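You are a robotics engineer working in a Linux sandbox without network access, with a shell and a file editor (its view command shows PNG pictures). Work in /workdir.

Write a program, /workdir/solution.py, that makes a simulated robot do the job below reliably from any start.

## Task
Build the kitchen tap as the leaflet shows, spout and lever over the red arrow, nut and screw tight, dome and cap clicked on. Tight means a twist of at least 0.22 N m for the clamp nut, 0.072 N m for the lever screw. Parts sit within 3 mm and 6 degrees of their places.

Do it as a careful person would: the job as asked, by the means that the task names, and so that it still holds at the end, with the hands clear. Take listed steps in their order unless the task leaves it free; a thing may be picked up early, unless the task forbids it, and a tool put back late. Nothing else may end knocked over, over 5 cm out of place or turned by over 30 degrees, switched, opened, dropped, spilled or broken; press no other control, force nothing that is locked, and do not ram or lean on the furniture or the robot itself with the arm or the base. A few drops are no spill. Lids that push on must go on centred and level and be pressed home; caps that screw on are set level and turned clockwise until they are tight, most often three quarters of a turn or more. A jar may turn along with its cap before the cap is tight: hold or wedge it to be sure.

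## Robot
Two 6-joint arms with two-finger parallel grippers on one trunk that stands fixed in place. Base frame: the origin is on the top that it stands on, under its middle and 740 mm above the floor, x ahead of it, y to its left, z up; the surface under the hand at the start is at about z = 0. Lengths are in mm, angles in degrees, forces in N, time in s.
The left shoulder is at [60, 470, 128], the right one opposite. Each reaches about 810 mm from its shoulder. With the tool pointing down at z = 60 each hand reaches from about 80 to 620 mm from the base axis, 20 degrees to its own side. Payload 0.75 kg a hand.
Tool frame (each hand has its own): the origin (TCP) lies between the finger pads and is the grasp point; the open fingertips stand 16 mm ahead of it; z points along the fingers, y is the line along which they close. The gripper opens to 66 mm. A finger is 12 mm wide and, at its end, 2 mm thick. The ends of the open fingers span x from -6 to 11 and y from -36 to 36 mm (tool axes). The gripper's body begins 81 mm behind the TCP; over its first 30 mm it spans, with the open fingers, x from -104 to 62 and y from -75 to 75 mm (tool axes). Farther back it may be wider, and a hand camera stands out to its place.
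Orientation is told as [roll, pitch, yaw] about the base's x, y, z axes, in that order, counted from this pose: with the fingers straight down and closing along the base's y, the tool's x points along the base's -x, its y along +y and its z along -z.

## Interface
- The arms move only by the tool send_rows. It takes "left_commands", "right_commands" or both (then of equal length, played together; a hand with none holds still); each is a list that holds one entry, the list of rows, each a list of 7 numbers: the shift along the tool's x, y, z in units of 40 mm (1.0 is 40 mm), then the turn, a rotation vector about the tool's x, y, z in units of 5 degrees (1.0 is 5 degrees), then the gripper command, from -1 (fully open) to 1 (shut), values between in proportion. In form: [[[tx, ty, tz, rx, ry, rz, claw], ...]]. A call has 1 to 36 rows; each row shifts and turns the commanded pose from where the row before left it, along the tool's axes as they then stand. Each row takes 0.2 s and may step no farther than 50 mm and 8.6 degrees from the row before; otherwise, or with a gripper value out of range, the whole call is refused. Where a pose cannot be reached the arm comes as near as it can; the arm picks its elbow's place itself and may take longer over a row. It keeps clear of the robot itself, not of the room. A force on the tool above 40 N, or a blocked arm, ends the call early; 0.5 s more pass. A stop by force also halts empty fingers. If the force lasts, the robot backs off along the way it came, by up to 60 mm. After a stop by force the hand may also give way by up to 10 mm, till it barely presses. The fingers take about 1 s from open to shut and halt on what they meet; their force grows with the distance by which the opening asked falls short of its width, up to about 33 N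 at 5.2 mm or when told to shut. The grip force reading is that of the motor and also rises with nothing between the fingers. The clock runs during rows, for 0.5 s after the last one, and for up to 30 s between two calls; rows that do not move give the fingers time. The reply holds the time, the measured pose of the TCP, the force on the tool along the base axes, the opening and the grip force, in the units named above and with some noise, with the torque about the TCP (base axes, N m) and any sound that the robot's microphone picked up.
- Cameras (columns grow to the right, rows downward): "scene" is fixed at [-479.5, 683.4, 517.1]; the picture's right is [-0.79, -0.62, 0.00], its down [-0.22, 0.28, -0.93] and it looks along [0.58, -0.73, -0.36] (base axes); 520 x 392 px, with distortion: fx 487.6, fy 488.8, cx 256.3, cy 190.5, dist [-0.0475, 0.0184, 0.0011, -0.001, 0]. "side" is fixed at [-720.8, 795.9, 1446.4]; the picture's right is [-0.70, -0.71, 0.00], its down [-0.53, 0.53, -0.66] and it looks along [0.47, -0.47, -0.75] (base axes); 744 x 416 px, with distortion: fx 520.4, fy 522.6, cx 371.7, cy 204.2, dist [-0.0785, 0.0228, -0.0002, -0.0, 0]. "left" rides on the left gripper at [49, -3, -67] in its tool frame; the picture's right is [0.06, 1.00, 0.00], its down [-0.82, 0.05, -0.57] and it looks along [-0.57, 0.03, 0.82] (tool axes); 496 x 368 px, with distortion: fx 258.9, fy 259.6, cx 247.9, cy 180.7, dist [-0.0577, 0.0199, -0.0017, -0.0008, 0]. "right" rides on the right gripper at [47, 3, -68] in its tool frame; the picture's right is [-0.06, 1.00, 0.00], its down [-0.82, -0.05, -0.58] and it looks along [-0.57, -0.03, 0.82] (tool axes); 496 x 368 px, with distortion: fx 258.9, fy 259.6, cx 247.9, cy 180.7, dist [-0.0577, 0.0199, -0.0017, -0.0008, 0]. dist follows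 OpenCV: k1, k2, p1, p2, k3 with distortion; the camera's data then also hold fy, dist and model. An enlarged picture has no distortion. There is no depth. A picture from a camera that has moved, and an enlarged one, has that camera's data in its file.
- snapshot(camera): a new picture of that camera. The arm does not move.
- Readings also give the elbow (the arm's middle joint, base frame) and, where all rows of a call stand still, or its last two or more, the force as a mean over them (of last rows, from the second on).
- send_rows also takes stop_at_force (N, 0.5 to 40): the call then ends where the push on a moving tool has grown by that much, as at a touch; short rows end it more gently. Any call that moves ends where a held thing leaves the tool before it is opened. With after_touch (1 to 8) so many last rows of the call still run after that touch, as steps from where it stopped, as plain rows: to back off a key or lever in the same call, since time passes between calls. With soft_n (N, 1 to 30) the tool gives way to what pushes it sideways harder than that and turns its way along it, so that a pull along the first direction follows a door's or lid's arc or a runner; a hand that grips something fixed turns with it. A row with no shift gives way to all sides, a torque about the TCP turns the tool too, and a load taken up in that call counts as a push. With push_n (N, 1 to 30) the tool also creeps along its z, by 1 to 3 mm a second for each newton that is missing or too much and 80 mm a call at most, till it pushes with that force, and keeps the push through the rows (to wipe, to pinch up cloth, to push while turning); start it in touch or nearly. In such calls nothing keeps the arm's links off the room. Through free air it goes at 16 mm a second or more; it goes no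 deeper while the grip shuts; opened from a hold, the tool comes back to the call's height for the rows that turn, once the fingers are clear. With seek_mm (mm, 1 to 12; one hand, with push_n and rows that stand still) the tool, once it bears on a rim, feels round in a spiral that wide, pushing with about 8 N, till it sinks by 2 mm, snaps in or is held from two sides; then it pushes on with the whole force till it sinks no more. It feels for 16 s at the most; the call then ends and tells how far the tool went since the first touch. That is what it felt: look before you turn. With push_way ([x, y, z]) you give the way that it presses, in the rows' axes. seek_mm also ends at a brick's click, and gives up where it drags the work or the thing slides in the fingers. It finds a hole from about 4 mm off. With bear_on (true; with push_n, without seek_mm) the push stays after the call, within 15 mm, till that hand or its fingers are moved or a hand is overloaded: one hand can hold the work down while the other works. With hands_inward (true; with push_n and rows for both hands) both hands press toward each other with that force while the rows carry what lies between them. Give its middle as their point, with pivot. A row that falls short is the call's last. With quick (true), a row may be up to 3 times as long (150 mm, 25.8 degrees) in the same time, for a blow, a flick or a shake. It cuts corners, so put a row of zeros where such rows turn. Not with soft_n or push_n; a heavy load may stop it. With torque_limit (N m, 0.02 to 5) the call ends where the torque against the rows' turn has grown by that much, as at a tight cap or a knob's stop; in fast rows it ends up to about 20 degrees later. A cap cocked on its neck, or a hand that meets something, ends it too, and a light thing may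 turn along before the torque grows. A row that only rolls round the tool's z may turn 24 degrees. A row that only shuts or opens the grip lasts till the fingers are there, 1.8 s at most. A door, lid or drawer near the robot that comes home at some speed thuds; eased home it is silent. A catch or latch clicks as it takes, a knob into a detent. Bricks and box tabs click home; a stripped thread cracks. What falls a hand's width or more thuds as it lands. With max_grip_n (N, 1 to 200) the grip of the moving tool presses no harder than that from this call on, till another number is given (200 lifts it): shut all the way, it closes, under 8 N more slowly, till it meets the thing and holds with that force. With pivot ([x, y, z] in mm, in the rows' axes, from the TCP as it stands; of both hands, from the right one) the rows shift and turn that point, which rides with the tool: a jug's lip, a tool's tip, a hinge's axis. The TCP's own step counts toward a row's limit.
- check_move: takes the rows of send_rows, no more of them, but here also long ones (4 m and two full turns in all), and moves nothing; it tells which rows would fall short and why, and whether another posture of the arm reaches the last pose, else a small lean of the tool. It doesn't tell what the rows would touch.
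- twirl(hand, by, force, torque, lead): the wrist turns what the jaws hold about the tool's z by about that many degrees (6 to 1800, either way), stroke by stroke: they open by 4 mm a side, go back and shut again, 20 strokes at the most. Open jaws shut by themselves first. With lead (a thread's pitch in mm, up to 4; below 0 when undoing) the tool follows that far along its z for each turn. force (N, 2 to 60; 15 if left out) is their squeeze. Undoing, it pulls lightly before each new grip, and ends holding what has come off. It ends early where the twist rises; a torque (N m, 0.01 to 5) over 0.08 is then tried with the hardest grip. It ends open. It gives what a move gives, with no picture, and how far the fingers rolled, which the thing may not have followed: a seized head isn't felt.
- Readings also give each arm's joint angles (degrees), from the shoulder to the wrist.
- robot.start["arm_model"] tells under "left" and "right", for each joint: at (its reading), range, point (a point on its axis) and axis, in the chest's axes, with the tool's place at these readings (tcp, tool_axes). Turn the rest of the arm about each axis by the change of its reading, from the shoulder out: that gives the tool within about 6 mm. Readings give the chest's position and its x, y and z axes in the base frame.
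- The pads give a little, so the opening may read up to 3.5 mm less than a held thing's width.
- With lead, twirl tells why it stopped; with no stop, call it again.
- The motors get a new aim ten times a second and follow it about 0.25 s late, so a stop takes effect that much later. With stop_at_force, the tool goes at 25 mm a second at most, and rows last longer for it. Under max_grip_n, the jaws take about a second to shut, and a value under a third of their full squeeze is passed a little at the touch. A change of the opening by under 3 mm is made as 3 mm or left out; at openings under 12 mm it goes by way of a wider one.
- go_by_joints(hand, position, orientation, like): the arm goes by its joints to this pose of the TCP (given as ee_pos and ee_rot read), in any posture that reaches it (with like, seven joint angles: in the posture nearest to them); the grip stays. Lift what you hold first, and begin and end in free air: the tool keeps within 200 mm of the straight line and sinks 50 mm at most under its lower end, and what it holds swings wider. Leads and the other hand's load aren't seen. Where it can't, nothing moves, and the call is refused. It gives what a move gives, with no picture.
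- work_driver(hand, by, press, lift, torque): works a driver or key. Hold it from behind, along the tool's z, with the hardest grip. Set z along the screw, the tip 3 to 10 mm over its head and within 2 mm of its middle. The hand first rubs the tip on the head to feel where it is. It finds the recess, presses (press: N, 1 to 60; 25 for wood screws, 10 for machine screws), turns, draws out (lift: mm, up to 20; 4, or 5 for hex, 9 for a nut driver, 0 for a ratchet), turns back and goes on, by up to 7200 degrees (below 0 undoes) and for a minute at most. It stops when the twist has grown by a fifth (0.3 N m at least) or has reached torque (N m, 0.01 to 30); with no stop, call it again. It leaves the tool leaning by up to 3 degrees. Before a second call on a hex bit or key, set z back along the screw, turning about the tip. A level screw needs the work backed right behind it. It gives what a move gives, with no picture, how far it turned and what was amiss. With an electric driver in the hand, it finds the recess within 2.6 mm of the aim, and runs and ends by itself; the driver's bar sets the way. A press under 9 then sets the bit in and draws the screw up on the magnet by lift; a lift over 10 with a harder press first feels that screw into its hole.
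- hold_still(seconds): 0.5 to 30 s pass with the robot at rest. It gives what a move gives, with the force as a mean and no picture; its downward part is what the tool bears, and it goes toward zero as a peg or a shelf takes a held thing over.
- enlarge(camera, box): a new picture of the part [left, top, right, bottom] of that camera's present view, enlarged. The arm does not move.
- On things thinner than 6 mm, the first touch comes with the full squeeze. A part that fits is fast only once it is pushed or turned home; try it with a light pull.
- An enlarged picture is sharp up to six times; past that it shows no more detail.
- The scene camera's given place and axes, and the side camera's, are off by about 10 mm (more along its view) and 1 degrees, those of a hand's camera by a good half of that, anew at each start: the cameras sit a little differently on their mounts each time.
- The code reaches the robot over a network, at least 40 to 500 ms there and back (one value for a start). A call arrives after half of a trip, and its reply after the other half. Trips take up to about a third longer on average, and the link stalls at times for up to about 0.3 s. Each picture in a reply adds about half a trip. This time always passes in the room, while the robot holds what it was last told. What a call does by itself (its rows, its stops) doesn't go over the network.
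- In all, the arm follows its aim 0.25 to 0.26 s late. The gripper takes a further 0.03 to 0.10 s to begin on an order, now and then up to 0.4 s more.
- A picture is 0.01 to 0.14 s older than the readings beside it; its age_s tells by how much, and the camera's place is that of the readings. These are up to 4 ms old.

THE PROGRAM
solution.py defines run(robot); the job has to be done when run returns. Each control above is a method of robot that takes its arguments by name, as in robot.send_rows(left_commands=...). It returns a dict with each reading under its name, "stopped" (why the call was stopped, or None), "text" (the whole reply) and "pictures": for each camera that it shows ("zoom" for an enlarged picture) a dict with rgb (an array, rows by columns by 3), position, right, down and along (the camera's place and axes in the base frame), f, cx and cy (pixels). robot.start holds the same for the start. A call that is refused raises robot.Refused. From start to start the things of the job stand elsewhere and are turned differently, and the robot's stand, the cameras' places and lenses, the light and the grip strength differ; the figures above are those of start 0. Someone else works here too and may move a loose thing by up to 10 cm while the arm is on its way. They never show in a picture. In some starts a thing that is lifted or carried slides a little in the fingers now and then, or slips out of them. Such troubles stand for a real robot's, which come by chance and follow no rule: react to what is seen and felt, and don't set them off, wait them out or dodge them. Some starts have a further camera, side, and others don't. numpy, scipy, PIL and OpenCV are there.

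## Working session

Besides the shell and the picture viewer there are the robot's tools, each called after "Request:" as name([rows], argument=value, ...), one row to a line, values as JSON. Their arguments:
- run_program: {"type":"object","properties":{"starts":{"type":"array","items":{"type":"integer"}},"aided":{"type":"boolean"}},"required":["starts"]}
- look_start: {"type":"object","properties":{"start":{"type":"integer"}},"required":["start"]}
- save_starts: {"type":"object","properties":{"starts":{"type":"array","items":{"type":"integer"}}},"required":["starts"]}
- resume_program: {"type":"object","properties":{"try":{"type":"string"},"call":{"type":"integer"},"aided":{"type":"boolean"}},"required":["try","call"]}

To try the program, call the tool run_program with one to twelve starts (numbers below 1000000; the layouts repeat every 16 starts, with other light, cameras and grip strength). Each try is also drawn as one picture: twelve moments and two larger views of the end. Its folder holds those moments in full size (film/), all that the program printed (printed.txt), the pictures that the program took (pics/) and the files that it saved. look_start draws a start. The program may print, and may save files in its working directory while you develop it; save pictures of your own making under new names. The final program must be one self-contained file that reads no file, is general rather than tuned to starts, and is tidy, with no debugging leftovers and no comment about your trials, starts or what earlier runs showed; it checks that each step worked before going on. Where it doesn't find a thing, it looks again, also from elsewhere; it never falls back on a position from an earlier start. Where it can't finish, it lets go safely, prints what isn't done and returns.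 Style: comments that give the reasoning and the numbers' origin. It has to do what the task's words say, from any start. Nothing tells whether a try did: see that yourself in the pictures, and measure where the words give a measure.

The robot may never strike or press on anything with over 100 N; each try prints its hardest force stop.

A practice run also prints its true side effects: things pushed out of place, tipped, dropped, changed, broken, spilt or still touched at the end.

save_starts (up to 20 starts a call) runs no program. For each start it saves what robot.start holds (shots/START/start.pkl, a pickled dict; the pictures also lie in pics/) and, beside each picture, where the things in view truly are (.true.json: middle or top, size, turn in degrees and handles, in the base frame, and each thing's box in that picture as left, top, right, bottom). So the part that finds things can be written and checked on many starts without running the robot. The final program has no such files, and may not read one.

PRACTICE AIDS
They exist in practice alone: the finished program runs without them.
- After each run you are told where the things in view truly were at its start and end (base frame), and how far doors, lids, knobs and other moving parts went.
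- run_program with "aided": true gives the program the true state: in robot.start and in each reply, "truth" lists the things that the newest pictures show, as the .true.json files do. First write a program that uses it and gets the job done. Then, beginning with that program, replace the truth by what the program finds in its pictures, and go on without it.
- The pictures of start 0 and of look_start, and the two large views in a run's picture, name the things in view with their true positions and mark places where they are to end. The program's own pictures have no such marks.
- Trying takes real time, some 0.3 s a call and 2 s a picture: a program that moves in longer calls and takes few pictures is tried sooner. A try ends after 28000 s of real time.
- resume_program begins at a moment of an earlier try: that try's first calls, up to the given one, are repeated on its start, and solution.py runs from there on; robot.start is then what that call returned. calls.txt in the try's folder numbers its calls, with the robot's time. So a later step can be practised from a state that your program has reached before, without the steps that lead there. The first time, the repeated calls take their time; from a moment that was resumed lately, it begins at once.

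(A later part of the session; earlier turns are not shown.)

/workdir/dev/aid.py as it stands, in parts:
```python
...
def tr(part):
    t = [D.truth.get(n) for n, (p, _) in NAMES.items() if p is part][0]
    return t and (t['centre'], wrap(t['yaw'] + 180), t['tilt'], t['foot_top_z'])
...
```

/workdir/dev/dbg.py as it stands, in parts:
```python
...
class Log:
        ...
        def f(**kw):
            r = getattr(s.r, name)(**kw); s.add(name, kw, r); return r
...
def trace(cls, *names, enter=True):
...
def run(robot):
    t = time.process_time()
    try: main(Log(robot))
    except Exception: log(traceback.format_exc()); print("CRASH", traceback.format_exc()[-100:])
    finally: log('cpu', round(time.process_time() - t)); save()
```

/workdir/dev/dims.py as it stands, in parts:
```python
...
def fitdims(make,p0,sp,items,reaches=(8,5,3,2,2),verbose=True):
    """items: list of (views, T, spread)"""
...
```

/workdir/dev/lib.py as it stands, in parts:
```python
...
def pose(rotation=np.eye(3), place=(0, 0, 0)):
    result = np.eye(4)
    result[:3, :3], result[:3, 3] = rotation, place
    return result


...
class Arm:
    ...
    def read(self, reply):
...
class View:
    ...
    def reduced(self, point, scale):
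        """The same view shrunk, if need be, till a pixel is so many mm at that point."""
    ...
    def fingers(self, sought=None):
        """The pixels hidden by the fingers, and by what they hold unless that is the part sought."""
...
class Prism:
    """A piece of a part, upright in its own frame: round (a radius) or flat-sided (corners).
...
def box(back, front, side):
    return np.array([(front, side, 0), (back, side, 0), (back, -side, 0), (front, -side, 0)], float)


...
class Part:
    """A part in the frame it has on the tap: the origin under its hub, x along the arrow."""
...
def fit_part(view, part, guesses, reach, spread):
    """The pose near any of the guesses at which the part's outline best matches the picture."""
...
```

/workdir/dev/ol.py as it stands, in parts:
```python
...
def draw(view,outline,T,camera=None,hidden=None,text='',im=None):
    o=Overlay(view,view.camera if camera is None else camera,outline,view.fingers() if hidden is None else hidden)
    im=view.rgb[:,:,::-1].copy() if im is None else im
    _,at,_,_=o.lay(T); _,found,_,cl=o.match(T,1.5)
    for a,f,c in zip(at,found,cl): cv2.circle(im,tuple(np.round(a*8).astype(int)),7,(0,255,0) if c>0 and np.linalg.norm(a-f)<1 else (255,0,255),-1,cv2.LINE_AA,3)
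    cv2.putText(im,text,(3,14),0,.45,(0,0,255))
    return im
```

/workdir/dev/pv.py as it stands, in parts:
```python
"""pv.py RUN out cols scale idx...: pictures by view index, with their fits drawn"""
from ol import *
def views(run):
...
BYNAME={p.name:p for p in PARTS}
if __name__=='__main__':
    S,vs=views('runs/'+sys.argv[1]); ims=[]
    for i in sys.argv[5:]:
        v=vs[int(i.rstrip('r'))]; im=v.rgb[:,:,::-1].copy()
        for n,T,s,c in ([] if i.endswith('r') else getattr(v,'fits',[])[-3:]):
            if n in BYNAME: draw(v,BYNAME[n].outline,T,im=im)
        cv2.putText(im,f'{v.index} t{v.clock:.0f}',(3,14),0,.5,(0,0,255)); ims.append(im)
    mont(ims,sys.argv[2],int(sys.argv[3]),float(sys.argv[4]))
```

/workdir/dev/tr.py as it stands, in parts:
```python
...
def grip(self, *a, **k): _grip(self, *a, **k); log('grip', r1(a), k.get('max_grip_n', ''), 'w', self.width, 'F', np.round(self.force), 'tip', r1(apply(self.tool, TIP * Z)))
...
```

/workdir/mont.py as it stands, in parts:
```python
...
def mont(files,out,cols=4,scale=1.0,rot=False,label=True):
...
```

```bash
cd /workdir && cat > dev/s.sh <<'E'
#!/bin/bash
# s.sh RUN from-regex to-regex [full]: section of the trace
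awk -v a="$2" -v b="$3" 'p==0 && $0~a {p=1} p==1 {print} p==1 && $0~b && !($0~a) {exit}' runs/$1/trace.txt | { if [ -z "$4" ]; then grep -v '^ *[0-9.]* *\. \['; else cat; fi; } | sed 's/  */ /g; s/\[ /[/g; s/ \]/]/g; s/\.0\([],)]\)/\1/g; s/\. / /g; s/\.\]/]/g; s/(the readings are from after the stop)//; s/the commanded pose is now the measured one//' | cut -c1-${W:-140}
E
chmod +x dev/s.sh; dev/s.sh 018_start16 'tighten.clamp' 'RESULT' full | grep -v 'got'; dev/s.sh 018_start16 'put_on.screw' 'recover'
```

```text
 425.0 tighten(clamp nut) #303
 425.0 straddle(clamp nut,[231 59.2 134.3] h-90.2 l180) #303
 434.9 settle True 3 [-0.5 -0.3 -2] [0 0.1 -0.1]
 438.6 sink 123.5 n 4 miss [0.2 -0.2 -0.1] [0 0.1 -0.1] F [1 -1 3]
 442.4 sink 118.5 n 4 miss [0.4 0.3 0.2] [0 0.1 -0.1] F [1 -2 3]
 442.4 pic 55 ([230, 60, 126], -135, 0, [119, 133])
 445.1 grip [0] 10 w 48.4 F [-0 2 2] tip [230.8 59.5 115.9]
 450.1 roll 303.1 q6 -140.1 tw 0.031 tip [-0.4 -0 114.6] F [-1 1 -0] w 48.4
 451.0  [roll] 0.1 q6 -140.5 tw 0.031 tip [-0.4 -0 114.6] F [-0 2 0] w 48.4
 452.6 grip [61] 200 w 61.5 F [-1 3 -0] tip [230.9 59.4 114.6]
 456.5 roll -303.2 q6 162.2 tw 0.02 tip [-0.4 0.4 114.6] F [-1 4 0] w 61.5
 456.5 straddle(clamp nut,[231 59.2 134.3] h-90.2 l180) #321
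 462.6 settle True 2 [-0.4 -0.3 -1.6] [-0.5 -0.2 0.1]
 465.5 sink 123.5 n 3 miss [-0.5 -0.5 -0.4] [-0.5 -0.2 0.1] F [1 -1 2]
 467.4 sink 118.5 n 2 miss [-0.8 0.1 0.2] [-0.5 -0.2 0.1] F [1 -1 3]
 467.4 pic 56 ([230, 60, 125], -78, 0, [118, 132])
 470.1 grip [0] 10 w 48.4 F [1 -1 3] tip [230.9 58.8 116.3]
 475.0 roll 303.4 q6 -139.6 tw 0.022 tip [0.1 -0.4 115] F [1 -2 2] w 48.4
 475.9  [roll] -0.4 q6 -139.9 tw 0.031 tip [0.1 -0.5 115] F [1 -2 2] w 48.4
 477.5 grip [61] 200 w 61.5 F [1 -2 2] tip [230.7 58.6 115]
 481.4 roll -303.0 q6 162.4 tw 0.02 tip [-0.2 -0.5 115] F [1 -1 0] w 61.5
 481.4 straddle(clamp nut,[231 59.2 134.3] h-90.2 l180) #336
 488.3 settle True 3 [-0.2 -0.1 -0.3] [-0.4 -0.2 -0.1]
 491.1 sink 123.5 n 3 miss [0.3 -0.9 1.9] [-0.6 -0.3 -0.1] F [1 -2 3]
 493.0 sink 118.5 n 2 miss [0.6 0.3 1.3] [-0.5 -0.2 -0.1] F [0 -2 3]
 493.0 pic 57 ([230, 60, 124], -20, 0, [117, 131])
 495.6 grip [0] 10 w 48.1 F [1 -1 3] tip [230.8 58.9 115.6]
 500.6 roll 303.3 q6 -139.9 tw 0.012 tip [0.3 -0 114] F [0 -3 6] w 48.4
 501.6  [roll] -0.1 q6 -140.1 tw 0.021 tip [0.3 -0 113.9] F [1 -3 6] w 48.4
 503.1 grip [61] 200 w 61.2 F [0 -0 2] tip [231.3 59.2 113.9]
 507.2 roll -303.2 q6 162.6 tw 0.001 tip [-0.3 0.4 114] F [0 3 1] w 61.2
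 507.2 straddle(clamp nut,[231 59.2 134.3] h-90.2 l180) #352
 514.0 settle True 3 [-0 -0.2 0.4] [-0.5 -0.2 -0.1]
 516.8 sink 123.5 n 3 miss [0 -0.2 0.6] [-0.6 -0.2 -0.1] F [2 -2 4]
 518.7 sink 118.5 n 2 miss [-0.2 0.1 0.4] [-0.5 -0.2 -0.1] F [0 -2 3]
 518.7 pic 58 ([230, 60, 123], 37, 0, [116, 130])
 521.4 grip [0] 10 w 47.6 F [1 -1 2] tip [230.8 59 115.5]
 524.9 >> send_rows stopped in row 14 (left hand): the torque grew by the amount asked; 
 524.9 roll 303.1 q6 -8.0 tw -0.139 tip [-0.7 1.8 114.4] F [-1 2 1] w 47.6
 524.9 pull_tight(0.34) #365
 526.2 grip [0] 200 w 46.7 F [-0 3 1] tip [230.3 61 114.4]
 527.2  [roll] 1.2 q6 -7.8 tw 0.089 tip [-0.7 1.8 114.4] F [-2 4 -0] w 46.7
 528.1  [roll] 1.2 q6 -7.8 tw 0.329 tip [-0.7 1.8 114.4] F [-2 5 -1] w 46.7
 529.1  [roll] 0.1 q6 -7.9 tw 0.45 tip [-0.7 1.8 114.4] F [-2 5 -1] w 46.7
 530.0  [roll] 0.0 q6 -7.9 tw 0.46 tip [-0.7 1.8 114.4] F [-2 3 -1] w 46.7
 530.0 pull_tight -> True
 531.0  [roll] -2.6 q6 -7.9 tw -0.263 tip [-0.7 1.8 114.4] F [-2 5 0] w 46.7
 532.5 grip [61] 200 w 60.9 F [-1 3 -0] tip [230.3 61 114.4]
 536.3 fit v59 clamp nut Fit([231.2 60 114.7] h90.5 l0.1 s0.83 n86)
 536.3 RESULT clamp nut [0.8 -0.2 -0.3] h0.5 l0.1 ([230, 60, 122], -134, 0, [115, 129]) 
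 716.7 put_on(screw) #508
 731.1 fit v77 screw Fit([229.2 63.2 217.7] h45.9 l2.5 s0.37 n25)
 731.1 fit v77 screw Fit([230.1 63 214.2] h47.4 l13.2 s0.67 n44)
 731.1 hold change [0.5 10.8 0 2.1 -0.1 -1.2] w 7.8 true ([228, 63, 210], 66, 4, [201, 220])
 731.1 fit v78 lever Fit([230.2 57.6 144.1] h75.9 l3.7 s0.54 n43)
 731.1 hole_offset(screw) -> [-0 -0 0]
 739.8 settle True 6 [-0.2 -0.3 2.5] [-0.6 0.2 -0.1]
 744.6 sink 157.0 n 5 miss [-0.4 0.7 0.7] [-0.5 -0 0] F [-0 -3 3]
 746.5 sink 153.0 n 2 miss [-0.3 0.4 -2] [-0.2 0.9 -0.1] F [-1 -9 12]
 746.5 sink 146.0 n 0 miss [-0.3 0.4 -9] [-0.2 0.9 -0.1] F [-1 -9 12]
 746.5 pic 79 ([230, 59, 166], 66, 12, [156, 176])
 746.5 let_go(left,20) #526
 749.8 grip [18.6] w 18.6 F [-0 4 0] tip [230.9 58.6 175.6]
 751.4 tighten(screw) #529
 751.4 straddle(screw,[231 59.2 179] h-85.0 l180) #529
 761.0 settle True 5 [-0.4 -0.7 0.7] [-0.6 -0.2 -0]
 765.7 sink 168.2 n 5 miss [0.8 0.3 2.1] [-0.2 -0.3 -0] F [1 -4 3]
 768.6 sink 163.2 n 3 miss [0.4 0.3 -0.3] [-0.2 -0 -0] F [1 -2 3]
 768.6 pic 80 ([228, 56, 165], 82, 67, [157, 173])
 771.4 grip [0] 15 w 2.9 F [1 -2 3] tip [230.9 59 163]
 771.4 !! tighten the screw is not between the fingers
 771.4 recover() #545
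```

```bash
cd /workdir && dev/s.sh 018_start16 '===== screw' 'put_on'; dev/s.sh 018_start16 'hole_offset.screw' 'let_go' full | grep got; python3 dev/pv.py 018_start16 v/a.png 3 0.85 76 77 78 79r 80r 75
```

```text
 694.1 ===== screw ([152, 98, 4], 174, 79, [-3, 10]) #493
 701.9 fit v74 screw Fit([148.1 98.8 3.7] h176.0 l80.0 s0.67 n57)
 701.9 take(left,screw,[-10.8 0 9.1] h180.0 l122) #496
 704.7 fit v75 screw Fit([148.1 98.7 3.6] h174.4 l79.8 s0.75 n41)
 710.5 settle True 4 [0 0.2 -1.4] [0.1 -0.1 0]
 713.4 sink 3.1 n 3 miss [-0.6 -0.7 0.9] [-0 -0 -0] F [1 -1 2]
 714.9 grip [0] 200 w 7.8 F [0 -1 2] tip [148.6 99.4 0.7]
 716.7 fit v76 screw Fit([150.7 97.4 39.9] h-178.8 l80.1 s0.58 n36)
 716.7 fit v76 screw Fit([146 98 39.7] h176.8 l59.4 s0.39 n24)
 716.7 hold change [1.6 -0.8 -0 -0.6 -0.7 0.3] w 7.8 true ([155, 98, 39], -120, 80, [32, 47])
 716.7 put_on(screw) #508
 734.8  [2.1 -0.9 -25.9] [8.9 -5.7 -0.6] got [5 -1.8 -26.3] at [233.4 58.6 174.3] F [0 1 1] M [-0.06 0.07 -0.1] w 7.8
 736.0  [-1.3 0.4 -3.3] [1.5 -1 -0.1] got [-0.5 0.1 -3.6] at [232.8 58.7 170.6] F [1 -1 1] M [-0.1 0.09 -0.14] w 7.8
 736.9  [-1 0.3 -1.3] [0.7 -0.5 -0] got [-1.3 0 -1.6] at [231.5 58.7 169] F [-1 0 1] M [-0.12 0.07 -0.16] w 7.8
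 737.8  [-0.3 0.3 -0.4] [0.2 -0.3 -0.1] got [-0.5 1.2 -2.2] at [231.1 60 166.8] F [0 -2 2] M [-0.03 0.08 -0.07] w 7.8
 738.8  [-0 -0.4 0] [-0.1 0 -0] got [0.3 -0.1 -1.1] at [231.4 59.8 165.7] F [1 8 0] M [-0.11 0.08 -0.15] w 7.8
 739.8  [-0.2 -0.3 0] [-0.3 0.1 -0.1] got [-0.2 -0.3 -1.2] at [231.2 59.6 164.5] F [-0 6 1] M [-0.04 -0.02 -0.06] w 7.8
 740.8  [-0 -0.1 -1.5] [-0.2 0.1 -0] got [-0.5 0.3 -1.3] at [230.7 59.8 163.2] F [-0 2 0] M [0.05 -0.04 0.11] w 7.8
 741.8  [0 -0.2 -1.5] [-0.1 -0 -0.1] got [-0.2 -0 -0.5] at [230.5 59.8 162.7] F [0 0 2] M [0.09 -0.06 0.11] w 7.8
 742.7  [0.2 -0.2 -1.5] [-0.1 -0 -0.1] got [0.1 -0.4 -1.2] at [230.6 59.4 161.5] F [0 -0 2] M [0.12 -0.11 0.1] w 7.8
 743.7  [0.1 0 -1.5] [-0.1 -0 -0.1] got [0.1 -0.3 -2.3] at [230.7 59.1 159.2] F [0 0 2] M [0.13 -0.08 0.13] w 7.8
 744.6  [0.1 0 -1.5] [-0.1 -0 -0.1] got [0.8 -0.6 -2.9] at [231.4 58.5 156.3] F [-0 -3 3] M [0.1 -0.06 0.11] w 7.8
 745.6  [-0.1 0.3 -2] [-0.1 -0 0] got [-0.1 0.3 -1.3] at [231.3 58.8 155] F [-0 -5 8] M [0.13 0.01 0.17] w 7.8
 746.5  [-0.1 0.1 -2] [-0.1 0.1 0] got [-0 0.1 -0] at [231.3 58.8 155] F [-1 -9 12] M [0.15 -0.05 0.1] w 7.8
```

View /workdir/v/a.png

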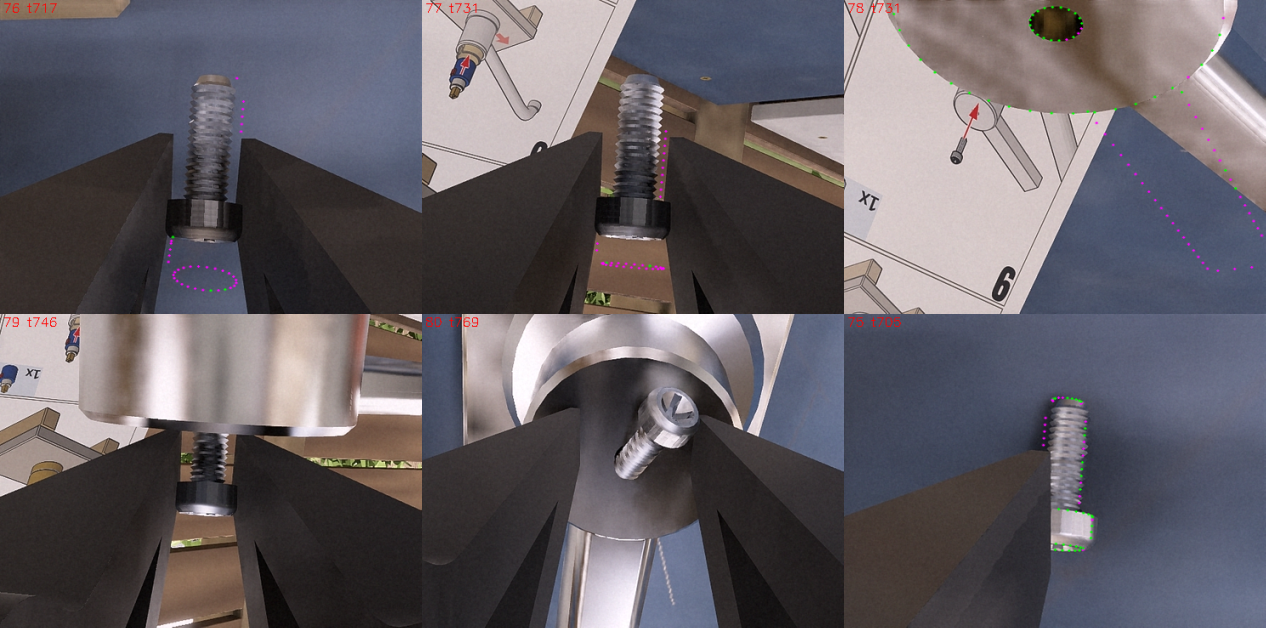

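```bash
cd /workdir && sed -i 's/draw(v,BYNAME\[n\].outline,T,im=im)/draw(v,BYNAME[n].outline,T,hidden=v.fingers(BYNAME[n]),im=im)/' dev/pv.py; dev/s.sh 018_start19 '===== dome' 'recover'; dev/s.sh 018_start22 '===== dome' 'recover' | grep fit;  dev/s.sh 018_start28 '===== screw' 'Trace'; a=$(grep "fit v.* dome" runs/018_start19/trace.txt | head -1| awk '{print substr($3,2)}');  b=$(grep "fit v.* dome" runs/018_start22/trace.txt | head -1| awk '{print substr($3,2)}'); c=$(grep "fit v.* screw" runs/018_start28/trace.txt | tail -1| awk '{print substr($3,2)}'); python3 dev/pv.py 018_start19 v/1.png 2 0.8 $a $((a-1))r; python3 dev/pv.py 018_start22 v/2.png 1 0.8 $b;  python3 dev/pv.py 018_start28 v/3.png 3 0.8 $((c-2)) $((c-1)) $c; python3 -c "
import cv2,numpy as np
a,b,c=[cv2.imread(f'v/{i}.png') for i in (1,2,3)]; cv2.imwrite('v/a.png',np.vstack([np.hstack([a,b]),c]))"
```

```text
 607.5 ===== dome ([159, -267, 12], -151, 0, [0, 25]) #414
 607.5 bring(dome) #415
 607.5 take(right,dome,[-2.6 2.6 23.8] h-45.0 l180) #415
 616.2 fit v72 dome Fit([157.2 -265.5 -0.7] h-146.0 l0.2 s0.48 n69)
 616.2 !! take the dome is not where it was
 616.2 !! bring the dome is not where it was
 616.2 recover() #418
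 579.5 fit v71 dome Fit([562.4 -221.8 -0.6] h65.3 l0.2 s0.56 n80)
 732.0 ===== screw ([195, -7, 3], -110, 80, [-4, 11]) #459
 744.1 fit v77 screw Fit([189.7 -9.9 3.8] h-166.8 l79.7 s0.69 n68)
 744.1 bring(screw) #463
 744.1 take(right,screw,[-11.3 0 8.4] h-0.0 l124.3) #463
 752.4 fit v78 screw Fit([188.7 -9.2 3.8] h-165.9 l79.2 s0.59 n44)
 758.3 settle True 4 [0.3 0.1 0.8] [0.2 0 0]
 761.4 sink 1.0 n 3 miss [0.7 -2.4 -0.2] [-0.3 0 -0.3] F [-1 1 5]
 763.0 grip [0] 200 w 7.7 F [-0 0 5] tip [188.7 -7.1 2.7]
 764.7 fit v79 screw Fit([189.9 -13.4 35.8] h-164.6 l77.1 s0.33 n10)
 764.7 fit v79 screw Fit([190.6 -11.5 32.9] h-165.4 l52.9 s0.47 n18)
 764.7 hold change [1.6 -26.2 -0.4 -1.5 -2.4 -3.6] w 7.7 true ([193, -10, 32], -99, 79, [24, 39])
 764.7 set_down(right,[150 0 4.2] h-105.0 l80) #475
 764.7 !! set_down the right arm cannot get there
 764.7 !! bring the right arm cannot get there
 764.7 recover() #475
 768.7 !! recover there is no place to put the screw down
 768.7 recover() #477
 772.6 !! recover there is no place to put the screw down
 772.6 Traceback (most recent call last):Traceback (most recent call last):
  File "<string>", line 3, in <module>
    a,b,c=[cv2.imread(f'v/{i}.png') for i in (1,2,3)]; cv2.imwrite('v/a.png',np.vstack([np.hstack([a,b]),c]))
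                                                                                        ~~~~~~~~~^^^^^^^
    return _nx.concatenate(arrs, 1, dtype=dtype, casting=casting)
           ~~~~~~~~~~~~~~~^^^^^^^^^^^^^^^^^^^^^^^^^^^^^^^^^^^^^^^
ValueError: all the input array dimensions except for the concatenation axis must match exactly, but along dimension 0, the array at index 0 has size 314 and the array at index 1 has size 295
```

View /workdir/v/a.png

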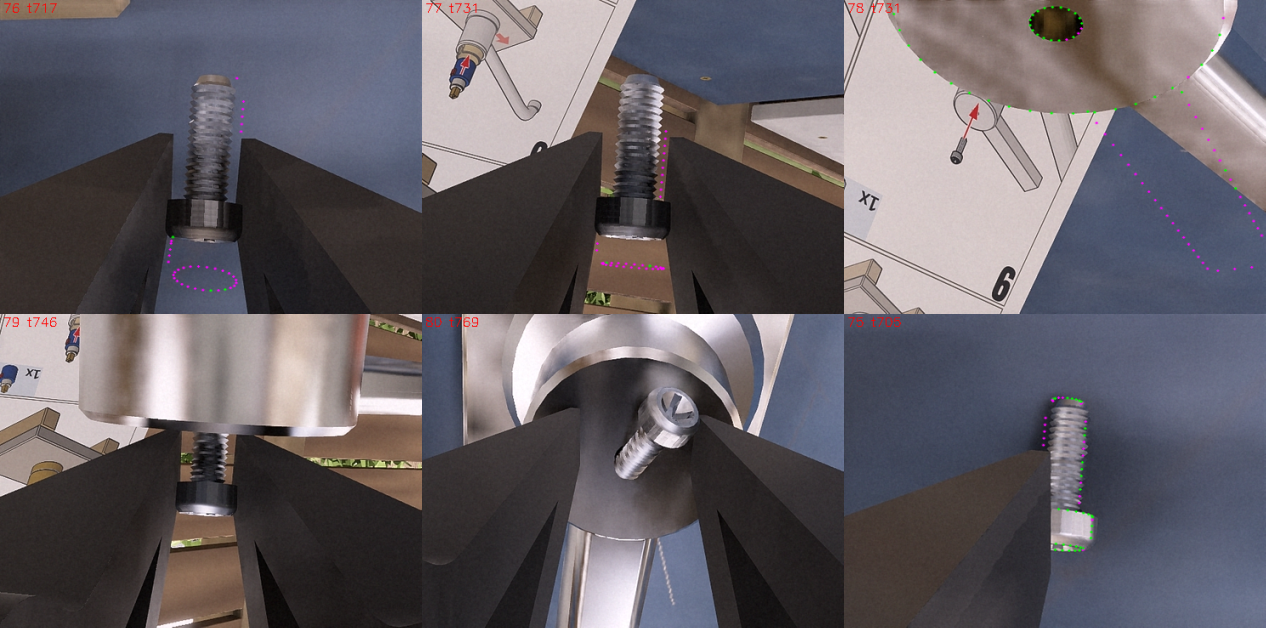

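```bash
cd /workdir && python3 - <<'E'
s=open('dev/pv.py').read(); i=s.index("if __name__")
s=s[:i].replace('pv.py RUN out cols scale idx...','pv.py cols scale RUN idx[r].. RUN idx.. -> v/a.png')+'''if __name__=='__main__':
    ims=[]
    if os.path.exists('v/a.png'): os.remove('v/a.png')
    for i in sys.argv[3:]:
        if '_' in i: S,vs=views('runs/'+i); run=i; continue
        v=vs[int(i.rstrip('r'))]; im=v.rgb[:,:,::-1].copy()
        for n,T,s,c in ([] if i.endswith('r') else sorted(getattr(v,'fits',[]),key=lambda f:-f[2]*f[3])[:1]):
            if n in BYNAME: draw(v,BYNAME[n].outline,T,hidden=v.fingers(BYNAME[n]),im=im)
        cv2.putText(im,f'{run[9:]}:{v.index} t{v.clock:.0f}',(3,14),0,.5,(0,0,255)); ims.append(cv2.resize(im,(496,368)))
    mont(ims,'v/a.png',int(sys.argv[1]),float(sys.argv[2]))
'''
open('dev/pv.py','w').write(s)
E
python3 dev/pv.py 3 0.8 018_start19 72 018_start22 71 018_start28 77 78 79 018_start16 $(grep "fit v.* cartridge" runs/018_start16/trace.txt | head -1| awk '{print substr($3,2)}')r
```

```text
(no output)
```

View /workdir/v/a.png

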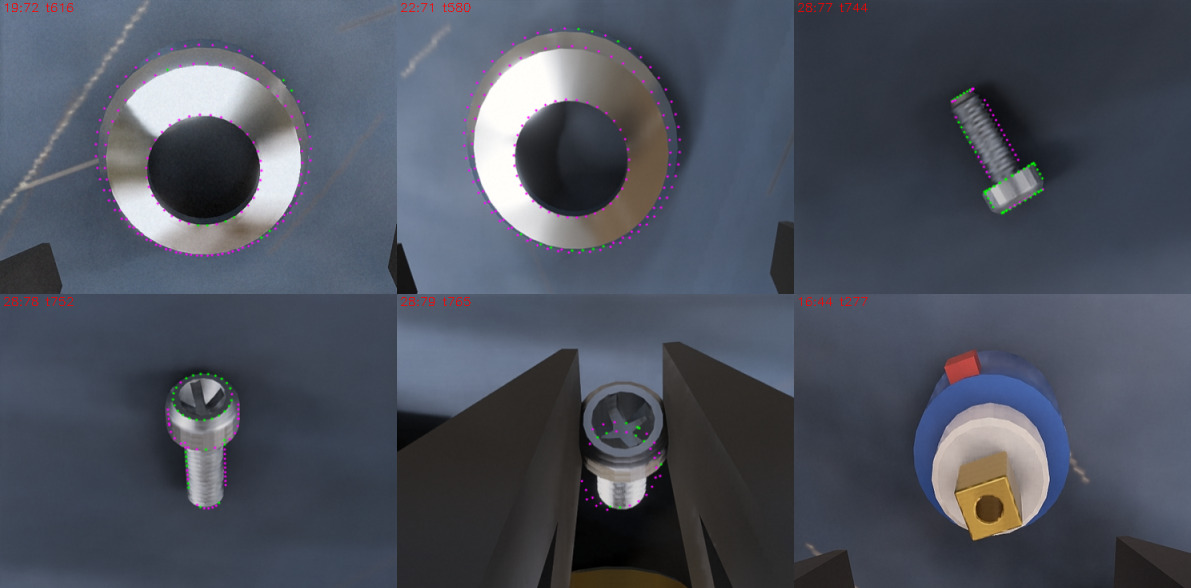

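```bash
cd /workdir && export OMP_NUM_THREADS=1 && cat > /tmp/m.py <<'E'
import sys; sys.path.insert(0,'/workdir/dev')
from pv import *
for run in sys.argv[1:]:
    S,vs=views('runs/'+run); o=[]
    for v in vs:
        for n,T,s,c in getattr(v,'fits',[])[:1]:
            if v.part is None and T[2,3]<20:
                p=BYNAME[n]; f=fit_part(v,p,[T],3,[.7,.7,10,10,10,10]); f=fit_part(v,p,[f.pose],1,[.7,.7,10,10,10,10])
                o.append(f'{v.side[0]}:{n[:4]} {f.pose[2,3]:.1f}/{f.share:.2f}')
    print(run,'; '.join(o))
E
python3 /tmp/m.py 014_start16 015_start16 015_start19 015_start28 018_start16 018_start19 018_start22 018_start28; grep -h "fit v.*dome" runs/01[458]_start{16,19,28}/trace.txt | sed 's/  */ /g'| cut -c1-80 | head -24
```

```text
014_start16 l:base -1.4/0.96; l:spou -1.8/0.84; l:slip 11.7/0.92; r:cart -1.8/0.76; l:cart -2.1/0.82; l:clam 0.1/0.91; r:dome 0.7/0.21; l:dome -0.7/0.88; l:leve 3.9/0.72
015_start16 l:base -1.3/0.97; l:spou -1.4/0.89; l:slip 11.9/0.94; r:cart -1.8/0.75; l:cart -2.1/0.79; l:clam -0.0/0.93; r:dome -0.4/0.42; l:dome -1.5/0.12; l:dome 0.4/0.92; l:leve 4.2/0.68; l:scre -13.6/0.51; l:scre -5.7/0.60; r:cap -0.8/0.93
015_start19 r:base -2.3/0.99; l:base -0.7/0.99; l:spou 4.6/0.94; l:slip 12.9/0.99; r:cart -2.8/0.76; l:cart -1.2/0.86; r:clam -2.1/0.94; l:clam 0.4/1.00; r:dome -1.1/0.92; l:dome -0.2/0.91; r:leve 0.6/0.83; l:leve 3.4/0.89; r:scre 2.3/0.52; l:scre 2.1/0.60; r:scre 1.8/0.58; l:scre 1.9/0.65
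015_start28 l:base -0.2/0.99; l:spou -1.7/0.86; l:slip 12.2/0.84; l:cart -0.9/0.81; r:clam -1.7/0.94; l:clam 0.1/0.93; r:dome -1.2/0.91; l:dome -0.5/0.85; l:leve 1.5/0.93; l:leve 3.7/0.82; r:scre 3.6/0.42; r:scre 3.5/0.38; r:scre 3.2/0.69; r:scre 3.1/0.71; r:scre -0.3/0.38; r:scre 3.2/0.74
018_start16 l:base -1.3/0.97; l:spou -1.4/0.84; l:slip 12.1/0.88; r:cart -1.8/0.74; l:cart -2.0/0.83; l:clam 0.2/0.90; r:dome -0.7/0.91; l:dome -0.6/0.92; l:leve 2.1/0.97; l:scre -6.9/0.54; l:scre 3.7/0.71
018_start19 r:base -2.3/0.96; l:base -1.0/0.98; l:base -0.7/0.97; l:spou 4.5/0.97; l:slip 12.4/1.00; r:cart -3.4/0.78; l:cart -1.0/0.84; r:clam -2.6/0.93; l:clam 0.3/0.93; r:dome -2.8/0.92; r:dome -2.9/0.97; r:dome -2.9/0.92
018_start22 l:cap 0.2/0.95; l:base -0.0/0.90; l:spou 4.1/0.89; l:slip 12.3/0.93; r:cart -0.9/0.02; r:cart -2.2/0.75; l:cart -1.6/0.78; r:clam -3.1/0.92; l:clam -0.1/0.94; r:dome -3.0/0.92; r:dome -1.9/0.47; r:dome -1.8/0.31
018_start28 l:base 0.0/0.98; l:spou -1.6/0.85; l:slip 12.3/0.87; l:cart -1.0/0.82; r:clam -1.8/0.95; l:clam 0.3/0.90; r:dome 1.2/0.02; l:dome -0.9/0.88; l:leve 2.6/0.78; l:leve 3.2/0.87; r:scre 3.9/0.69; r:scre -2.2/0.57
 577.8 fit v69 dome Fit([ 40.4 -275.5 0.5] h-51.0 l0.3 s0.82 n118)
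 590.0 fit v70 dome Fit([ 43.1 -277.8 31. ] h-60.2 l0.9 s0.94 n100)
 595.3 fit v71 dome Fit([120.7 -58.9 55.1] h29.9 l2.2 s0.95 n101)
 617.8 fit v72 dome Fit([120.6 -59.9 -0.9] h30.1 l0.4 s0.92 n132)
 630.1 fit v73 dome Fit([120. -54.5 27.2] h30.0 l1.7 s0.94 n94)
 637.7 fit v74 dome Fit([231. 60.5 170.2] h-45.0 l0.3 s0.95 n95)
 677.6 fit v78 dome Fit([231.5 59.1 110.7] h-45.0 l0.3 s0.83 n83)
 685.1 fit v79 dome Fit([231.5 60.2 111.5] h-42.5 l0.1 s0.90 n113)
 498.8 fit v69 dome Fit([ 40.1 -275.3 0.5] h-63.8 l0.2 s0.67 n96)
 512.8 fit v70 dome Fit([ 39.9 -279.9 30.4] h-60.2 l0.5 s0.94 n101)
 518.2 fit v71 dome Fit([116.7 -61.6 50.1] h30.0 l1.7 s0.93 n100)
 542.1 fit v73 dome Fit([117.1 -49.6 -1.9] h31.2 l0.1 s0.12 n18)
 554.1 fit v75 dome Fit([120.7 26. 0. ] h31.5 l0.2 s0.90 n130)
 566.1 fit v76 dome Fit([119.8 31.2 28.4] h29.0 l1.1 s0.94 n101)
 571.9 fit v77 dome Fit([229.2 58.7 173.3] h-14.9 l0.1 s0.94 n101)
 605.5 fit v80 dome Fit([231.2 59.5 113.4] h-11.4 l0.0 s0.89 n111)
 544.5 fit v61 dome Fit([ 40.3 -275.3 -0.2] h-63.1 l0.1 s0.90 n130)
 557.7 fit v62 dome Fit([ 38. -280.3 29.9] h-59.9 l0.9 s0.93 n103)
 563.1 fit v63 dome Fit([125.5 -70.5 42.1] h30.0 l1.3 s0.95 n105)
 586.8 fit v64 dome Fit([129.1 -71.5 -0.1] h27.5 l0.4 s0.94 n136)
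 602.1 fit v65 dome Fit([130.5 -73.3 38.8] h30.7 l0.9 s0.94 n102)
 610.2 fit v66 dome Fit([230.5 57.4 178.5] h-59.2 l1.4 s0.95 n104)
 647.1 fit v67 dome Fit([231.1 59.4 110.5] h88.2 l0.1 s0.84 n98)
 541.8 fit v79 dome Fit([ 157.5 -266.2 -1.3] h-147.2 l0.2 s0.93 n134)
```

```bash
cd /workdir && export OMP_NUM_THREADS=1 && grep -h "RESULT lever\|RESULT dome\|fit v.*lever\|LOST" runs/018_start{16,28,22}/trace.txt | sed 's/  */ /g'| cut -c1-140; dev/s.sh 018_start16 'put_on.dome' 'RESULT'; python3 dev/pv.py 4 0.7 018_start16 $(grep "fit v.* lever" runs/018_start16/trace.txt | head -4| awk '{print substr($3,2)}') 018_start28 $(grep "fit v.* lever" runs/018_start28/trace.txt | tail -4| awk '{print substr($3,2)}')
```

```text
 647.1 RESULT dome [ 0.2 -0.1 -1. ] h0.0 l0.1 ([230.0, 60.0, 124.0], -59.0, 0, [112.0, 136.0]) snap
 651.5 fit v69 lever Fit([328.7 -56.1 2. ] h112.7 l5.9 s0.96 n72)
 664.0 fit v70 lever Fit([329.3 -56.7 41.3] h113.6 l7.1 s0.89 n68)
 669.3 fit v71 lever Fit([231.2 58.4 177.5] h91.6 l2.0 s0.89 n68)
 694.1 fit v72 lever Fit([230.5 59.2 144.6] h75.8 l3.6 s0.51 n56)
 694.1 RESULT lever [-0.1 0.5 0.6] h-14.1 l3.6 ([230.0, 93.0, 151.0], 91.0, 4, [138.0, 164.0]) 
 731.1 fit v78 lever Fit([230.2 57.6 144.1] h75.9 l3.7 s0.54 n43)
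 570.0 LOST dome ([121.0, -103.0, 12.0], -178.0, 0, [0.0, 25.0]) 63
 637.8 RESULT dome [ 0.5 0.1 -0.3] h0.0 l0.3 ([280.0, 10.0, 124.0], 75.0, 0, [112.0, 136.0]) snap
 644.0 fit v69 lever Fit([424.9 -2.4 2.5] h-150.7 l6.0 s0.78 n79)
 656.5 fit v70 lever Fit([423.6 -5.8 44.1] h-150.1 l6.8 s0.70 n56)
 668.2 fit v71 lever Fit([140.6 47. 59.9] h75.2 l10.9 s0.82 n67)
 684.5 fit v72 lever Fit([142.9 54.2 3.1] h75.7 l6.0 s0.95 n72)
 697.0 fit v73 lever Fit([144. 50.2 41.2] h77.8 l5.6 s0.76 n54)
 702.4 fit v74 lever Fit([273.4 8.4 207.4] h89.7 l4.9 s0.86 n61)
 732.0 fit v75 lever Fit([279.7 7.7 144.3] h90.4 l4.1 s0.79 n87)
 732.0 RESULT lever [-0. -0.6 0.3] h0.7 l4.1 ([280.0, 43.0, 151.0], 90.0, 4, [138.0, 164.0]) 
 303.2 LOST cartridge ([255.0, -269.0, 33.0], -5.0, 0, [0.0, 66.0]) 50
 602.1 put_on(dome) #418
 610.2 fit v66 dome Fit([230.5 57.4 178.5] h-59.2 l1.4 s0.95 n104)
 610.2 hold change [-0.2 -0.1 0 0.1 -0.1 -0.4] w 54.8 true ([229, 59, 192], -59, 1, [179, 205])
 610.2 hole_offset(dome) -> [0 0 0]
 619.2 settle False 8 [-0.1 0.7 2.8] [-0.2 -0 0]
 626.8 sink 134.0 n 8 miss [0.5 1.1 -0.1] [0.4 0 0] F [-0 -2 3]
 633.5 sink 124.0 n 7 miss [0.1 -0.2 -0.2] [0 0 0.1] F [1 -2 2]
 635.4 sink 116.5 n 2 miss [-0.1 -0.1 0.6] [0 0 0.1] F [-0 -1 3]
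 639.2 sink 109.5 n 4 miss [-0.4 0.6 -2.4] [0.2 0.1 -0.1] F [1 -4 12]
 639.2 press([3.3 -0.1 23.9],31) #449
 640.3 >> send_rows heard: snap
 640.3 let_go(left,45) #450
 643.4 grip [66] w 65.8 F [-1 3 -2] tip [230.3 55.2 118.7]
 647.1 fit v67 dome Fit([231.1 59.4 110.5] h88.2 l0.1 s0.84 n98)
 647.1 RESULT dome [0.2 -0.1 -1] h0.0 l0.1 ([230, 60, 124], -59, 0, [112, 136]) snap
```

View /workdir/v/a.png

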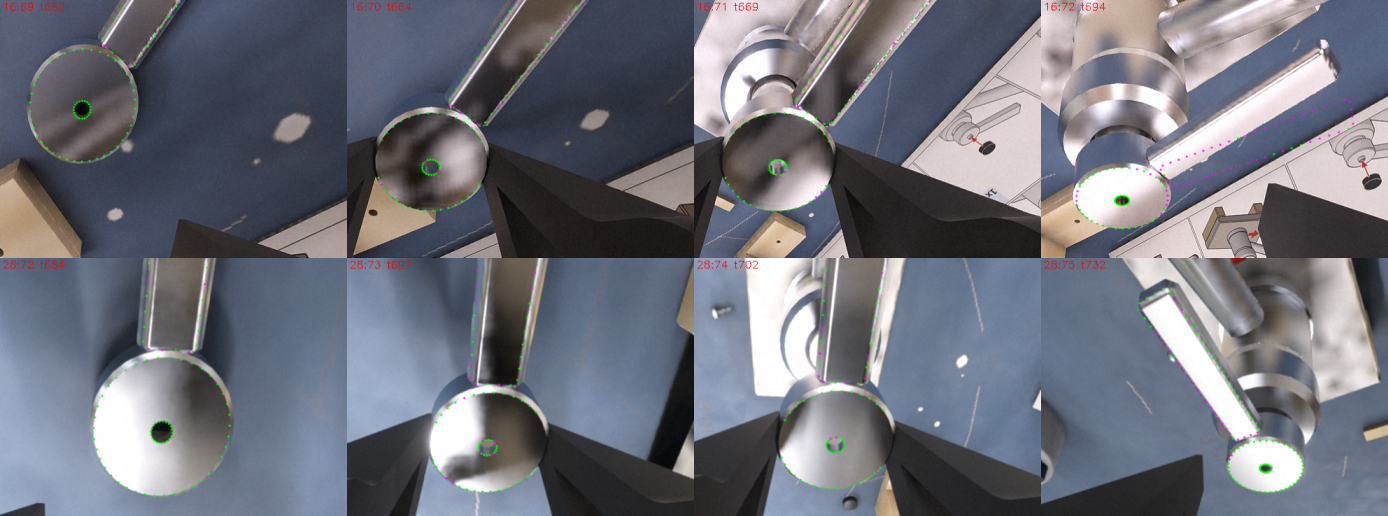

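```bash
cd /workdir && export OMP_NUM_THREADS=1
cat > /tmp/d.py <<'E'
import sys; sys.path.insert(0,'/workdir/dev')
from pv import *; from dims import fitdims
items=[]
for run in ('014_start16','015_start16','015_start19','015_start28','018_start28'):
    S,vs=views('runs/'+run)
    for v in vs:
        for n,T,s,c in getattr(v,'fits',[]):
            if n=='lever' and s>0.66 and v.part is None: items.append(([v.reduced(T[:3,3],0.22)],T,np.array([1,1,2,1,1,1.])))
print(len(items))
def make(w,h,l,w2,h2,l2):
    return Part('lever',[Prism(18.5, 0, 16.5, ""), Prism(17.6, 16, 18, "top"), Prism(box(17, l, w), 7, h, "top"),Prism(box(17, l2, w2), 7, h2, "top"),Prism(2.8, 0, 18, "top", hole=True)],0,0,(0,0,0))
x,Ts,ims=fitdims(make,[8,12,84.5,5.5,15,82.5],1,items,reaches=(4,3,2,2),verbose=False); print(x)
mont([cv2.resize(i,(372,276),interpolation=cv2.INTER_CUBIC) for i in ims[1:3]+ims[-2:]],'v/a.png',4,1)
E
python3 /tmp/d.py | cut -c1-300 | head -3
```

```text
12
[ 8.02 12.92 84.8   5.63 15.53 82.25]
```

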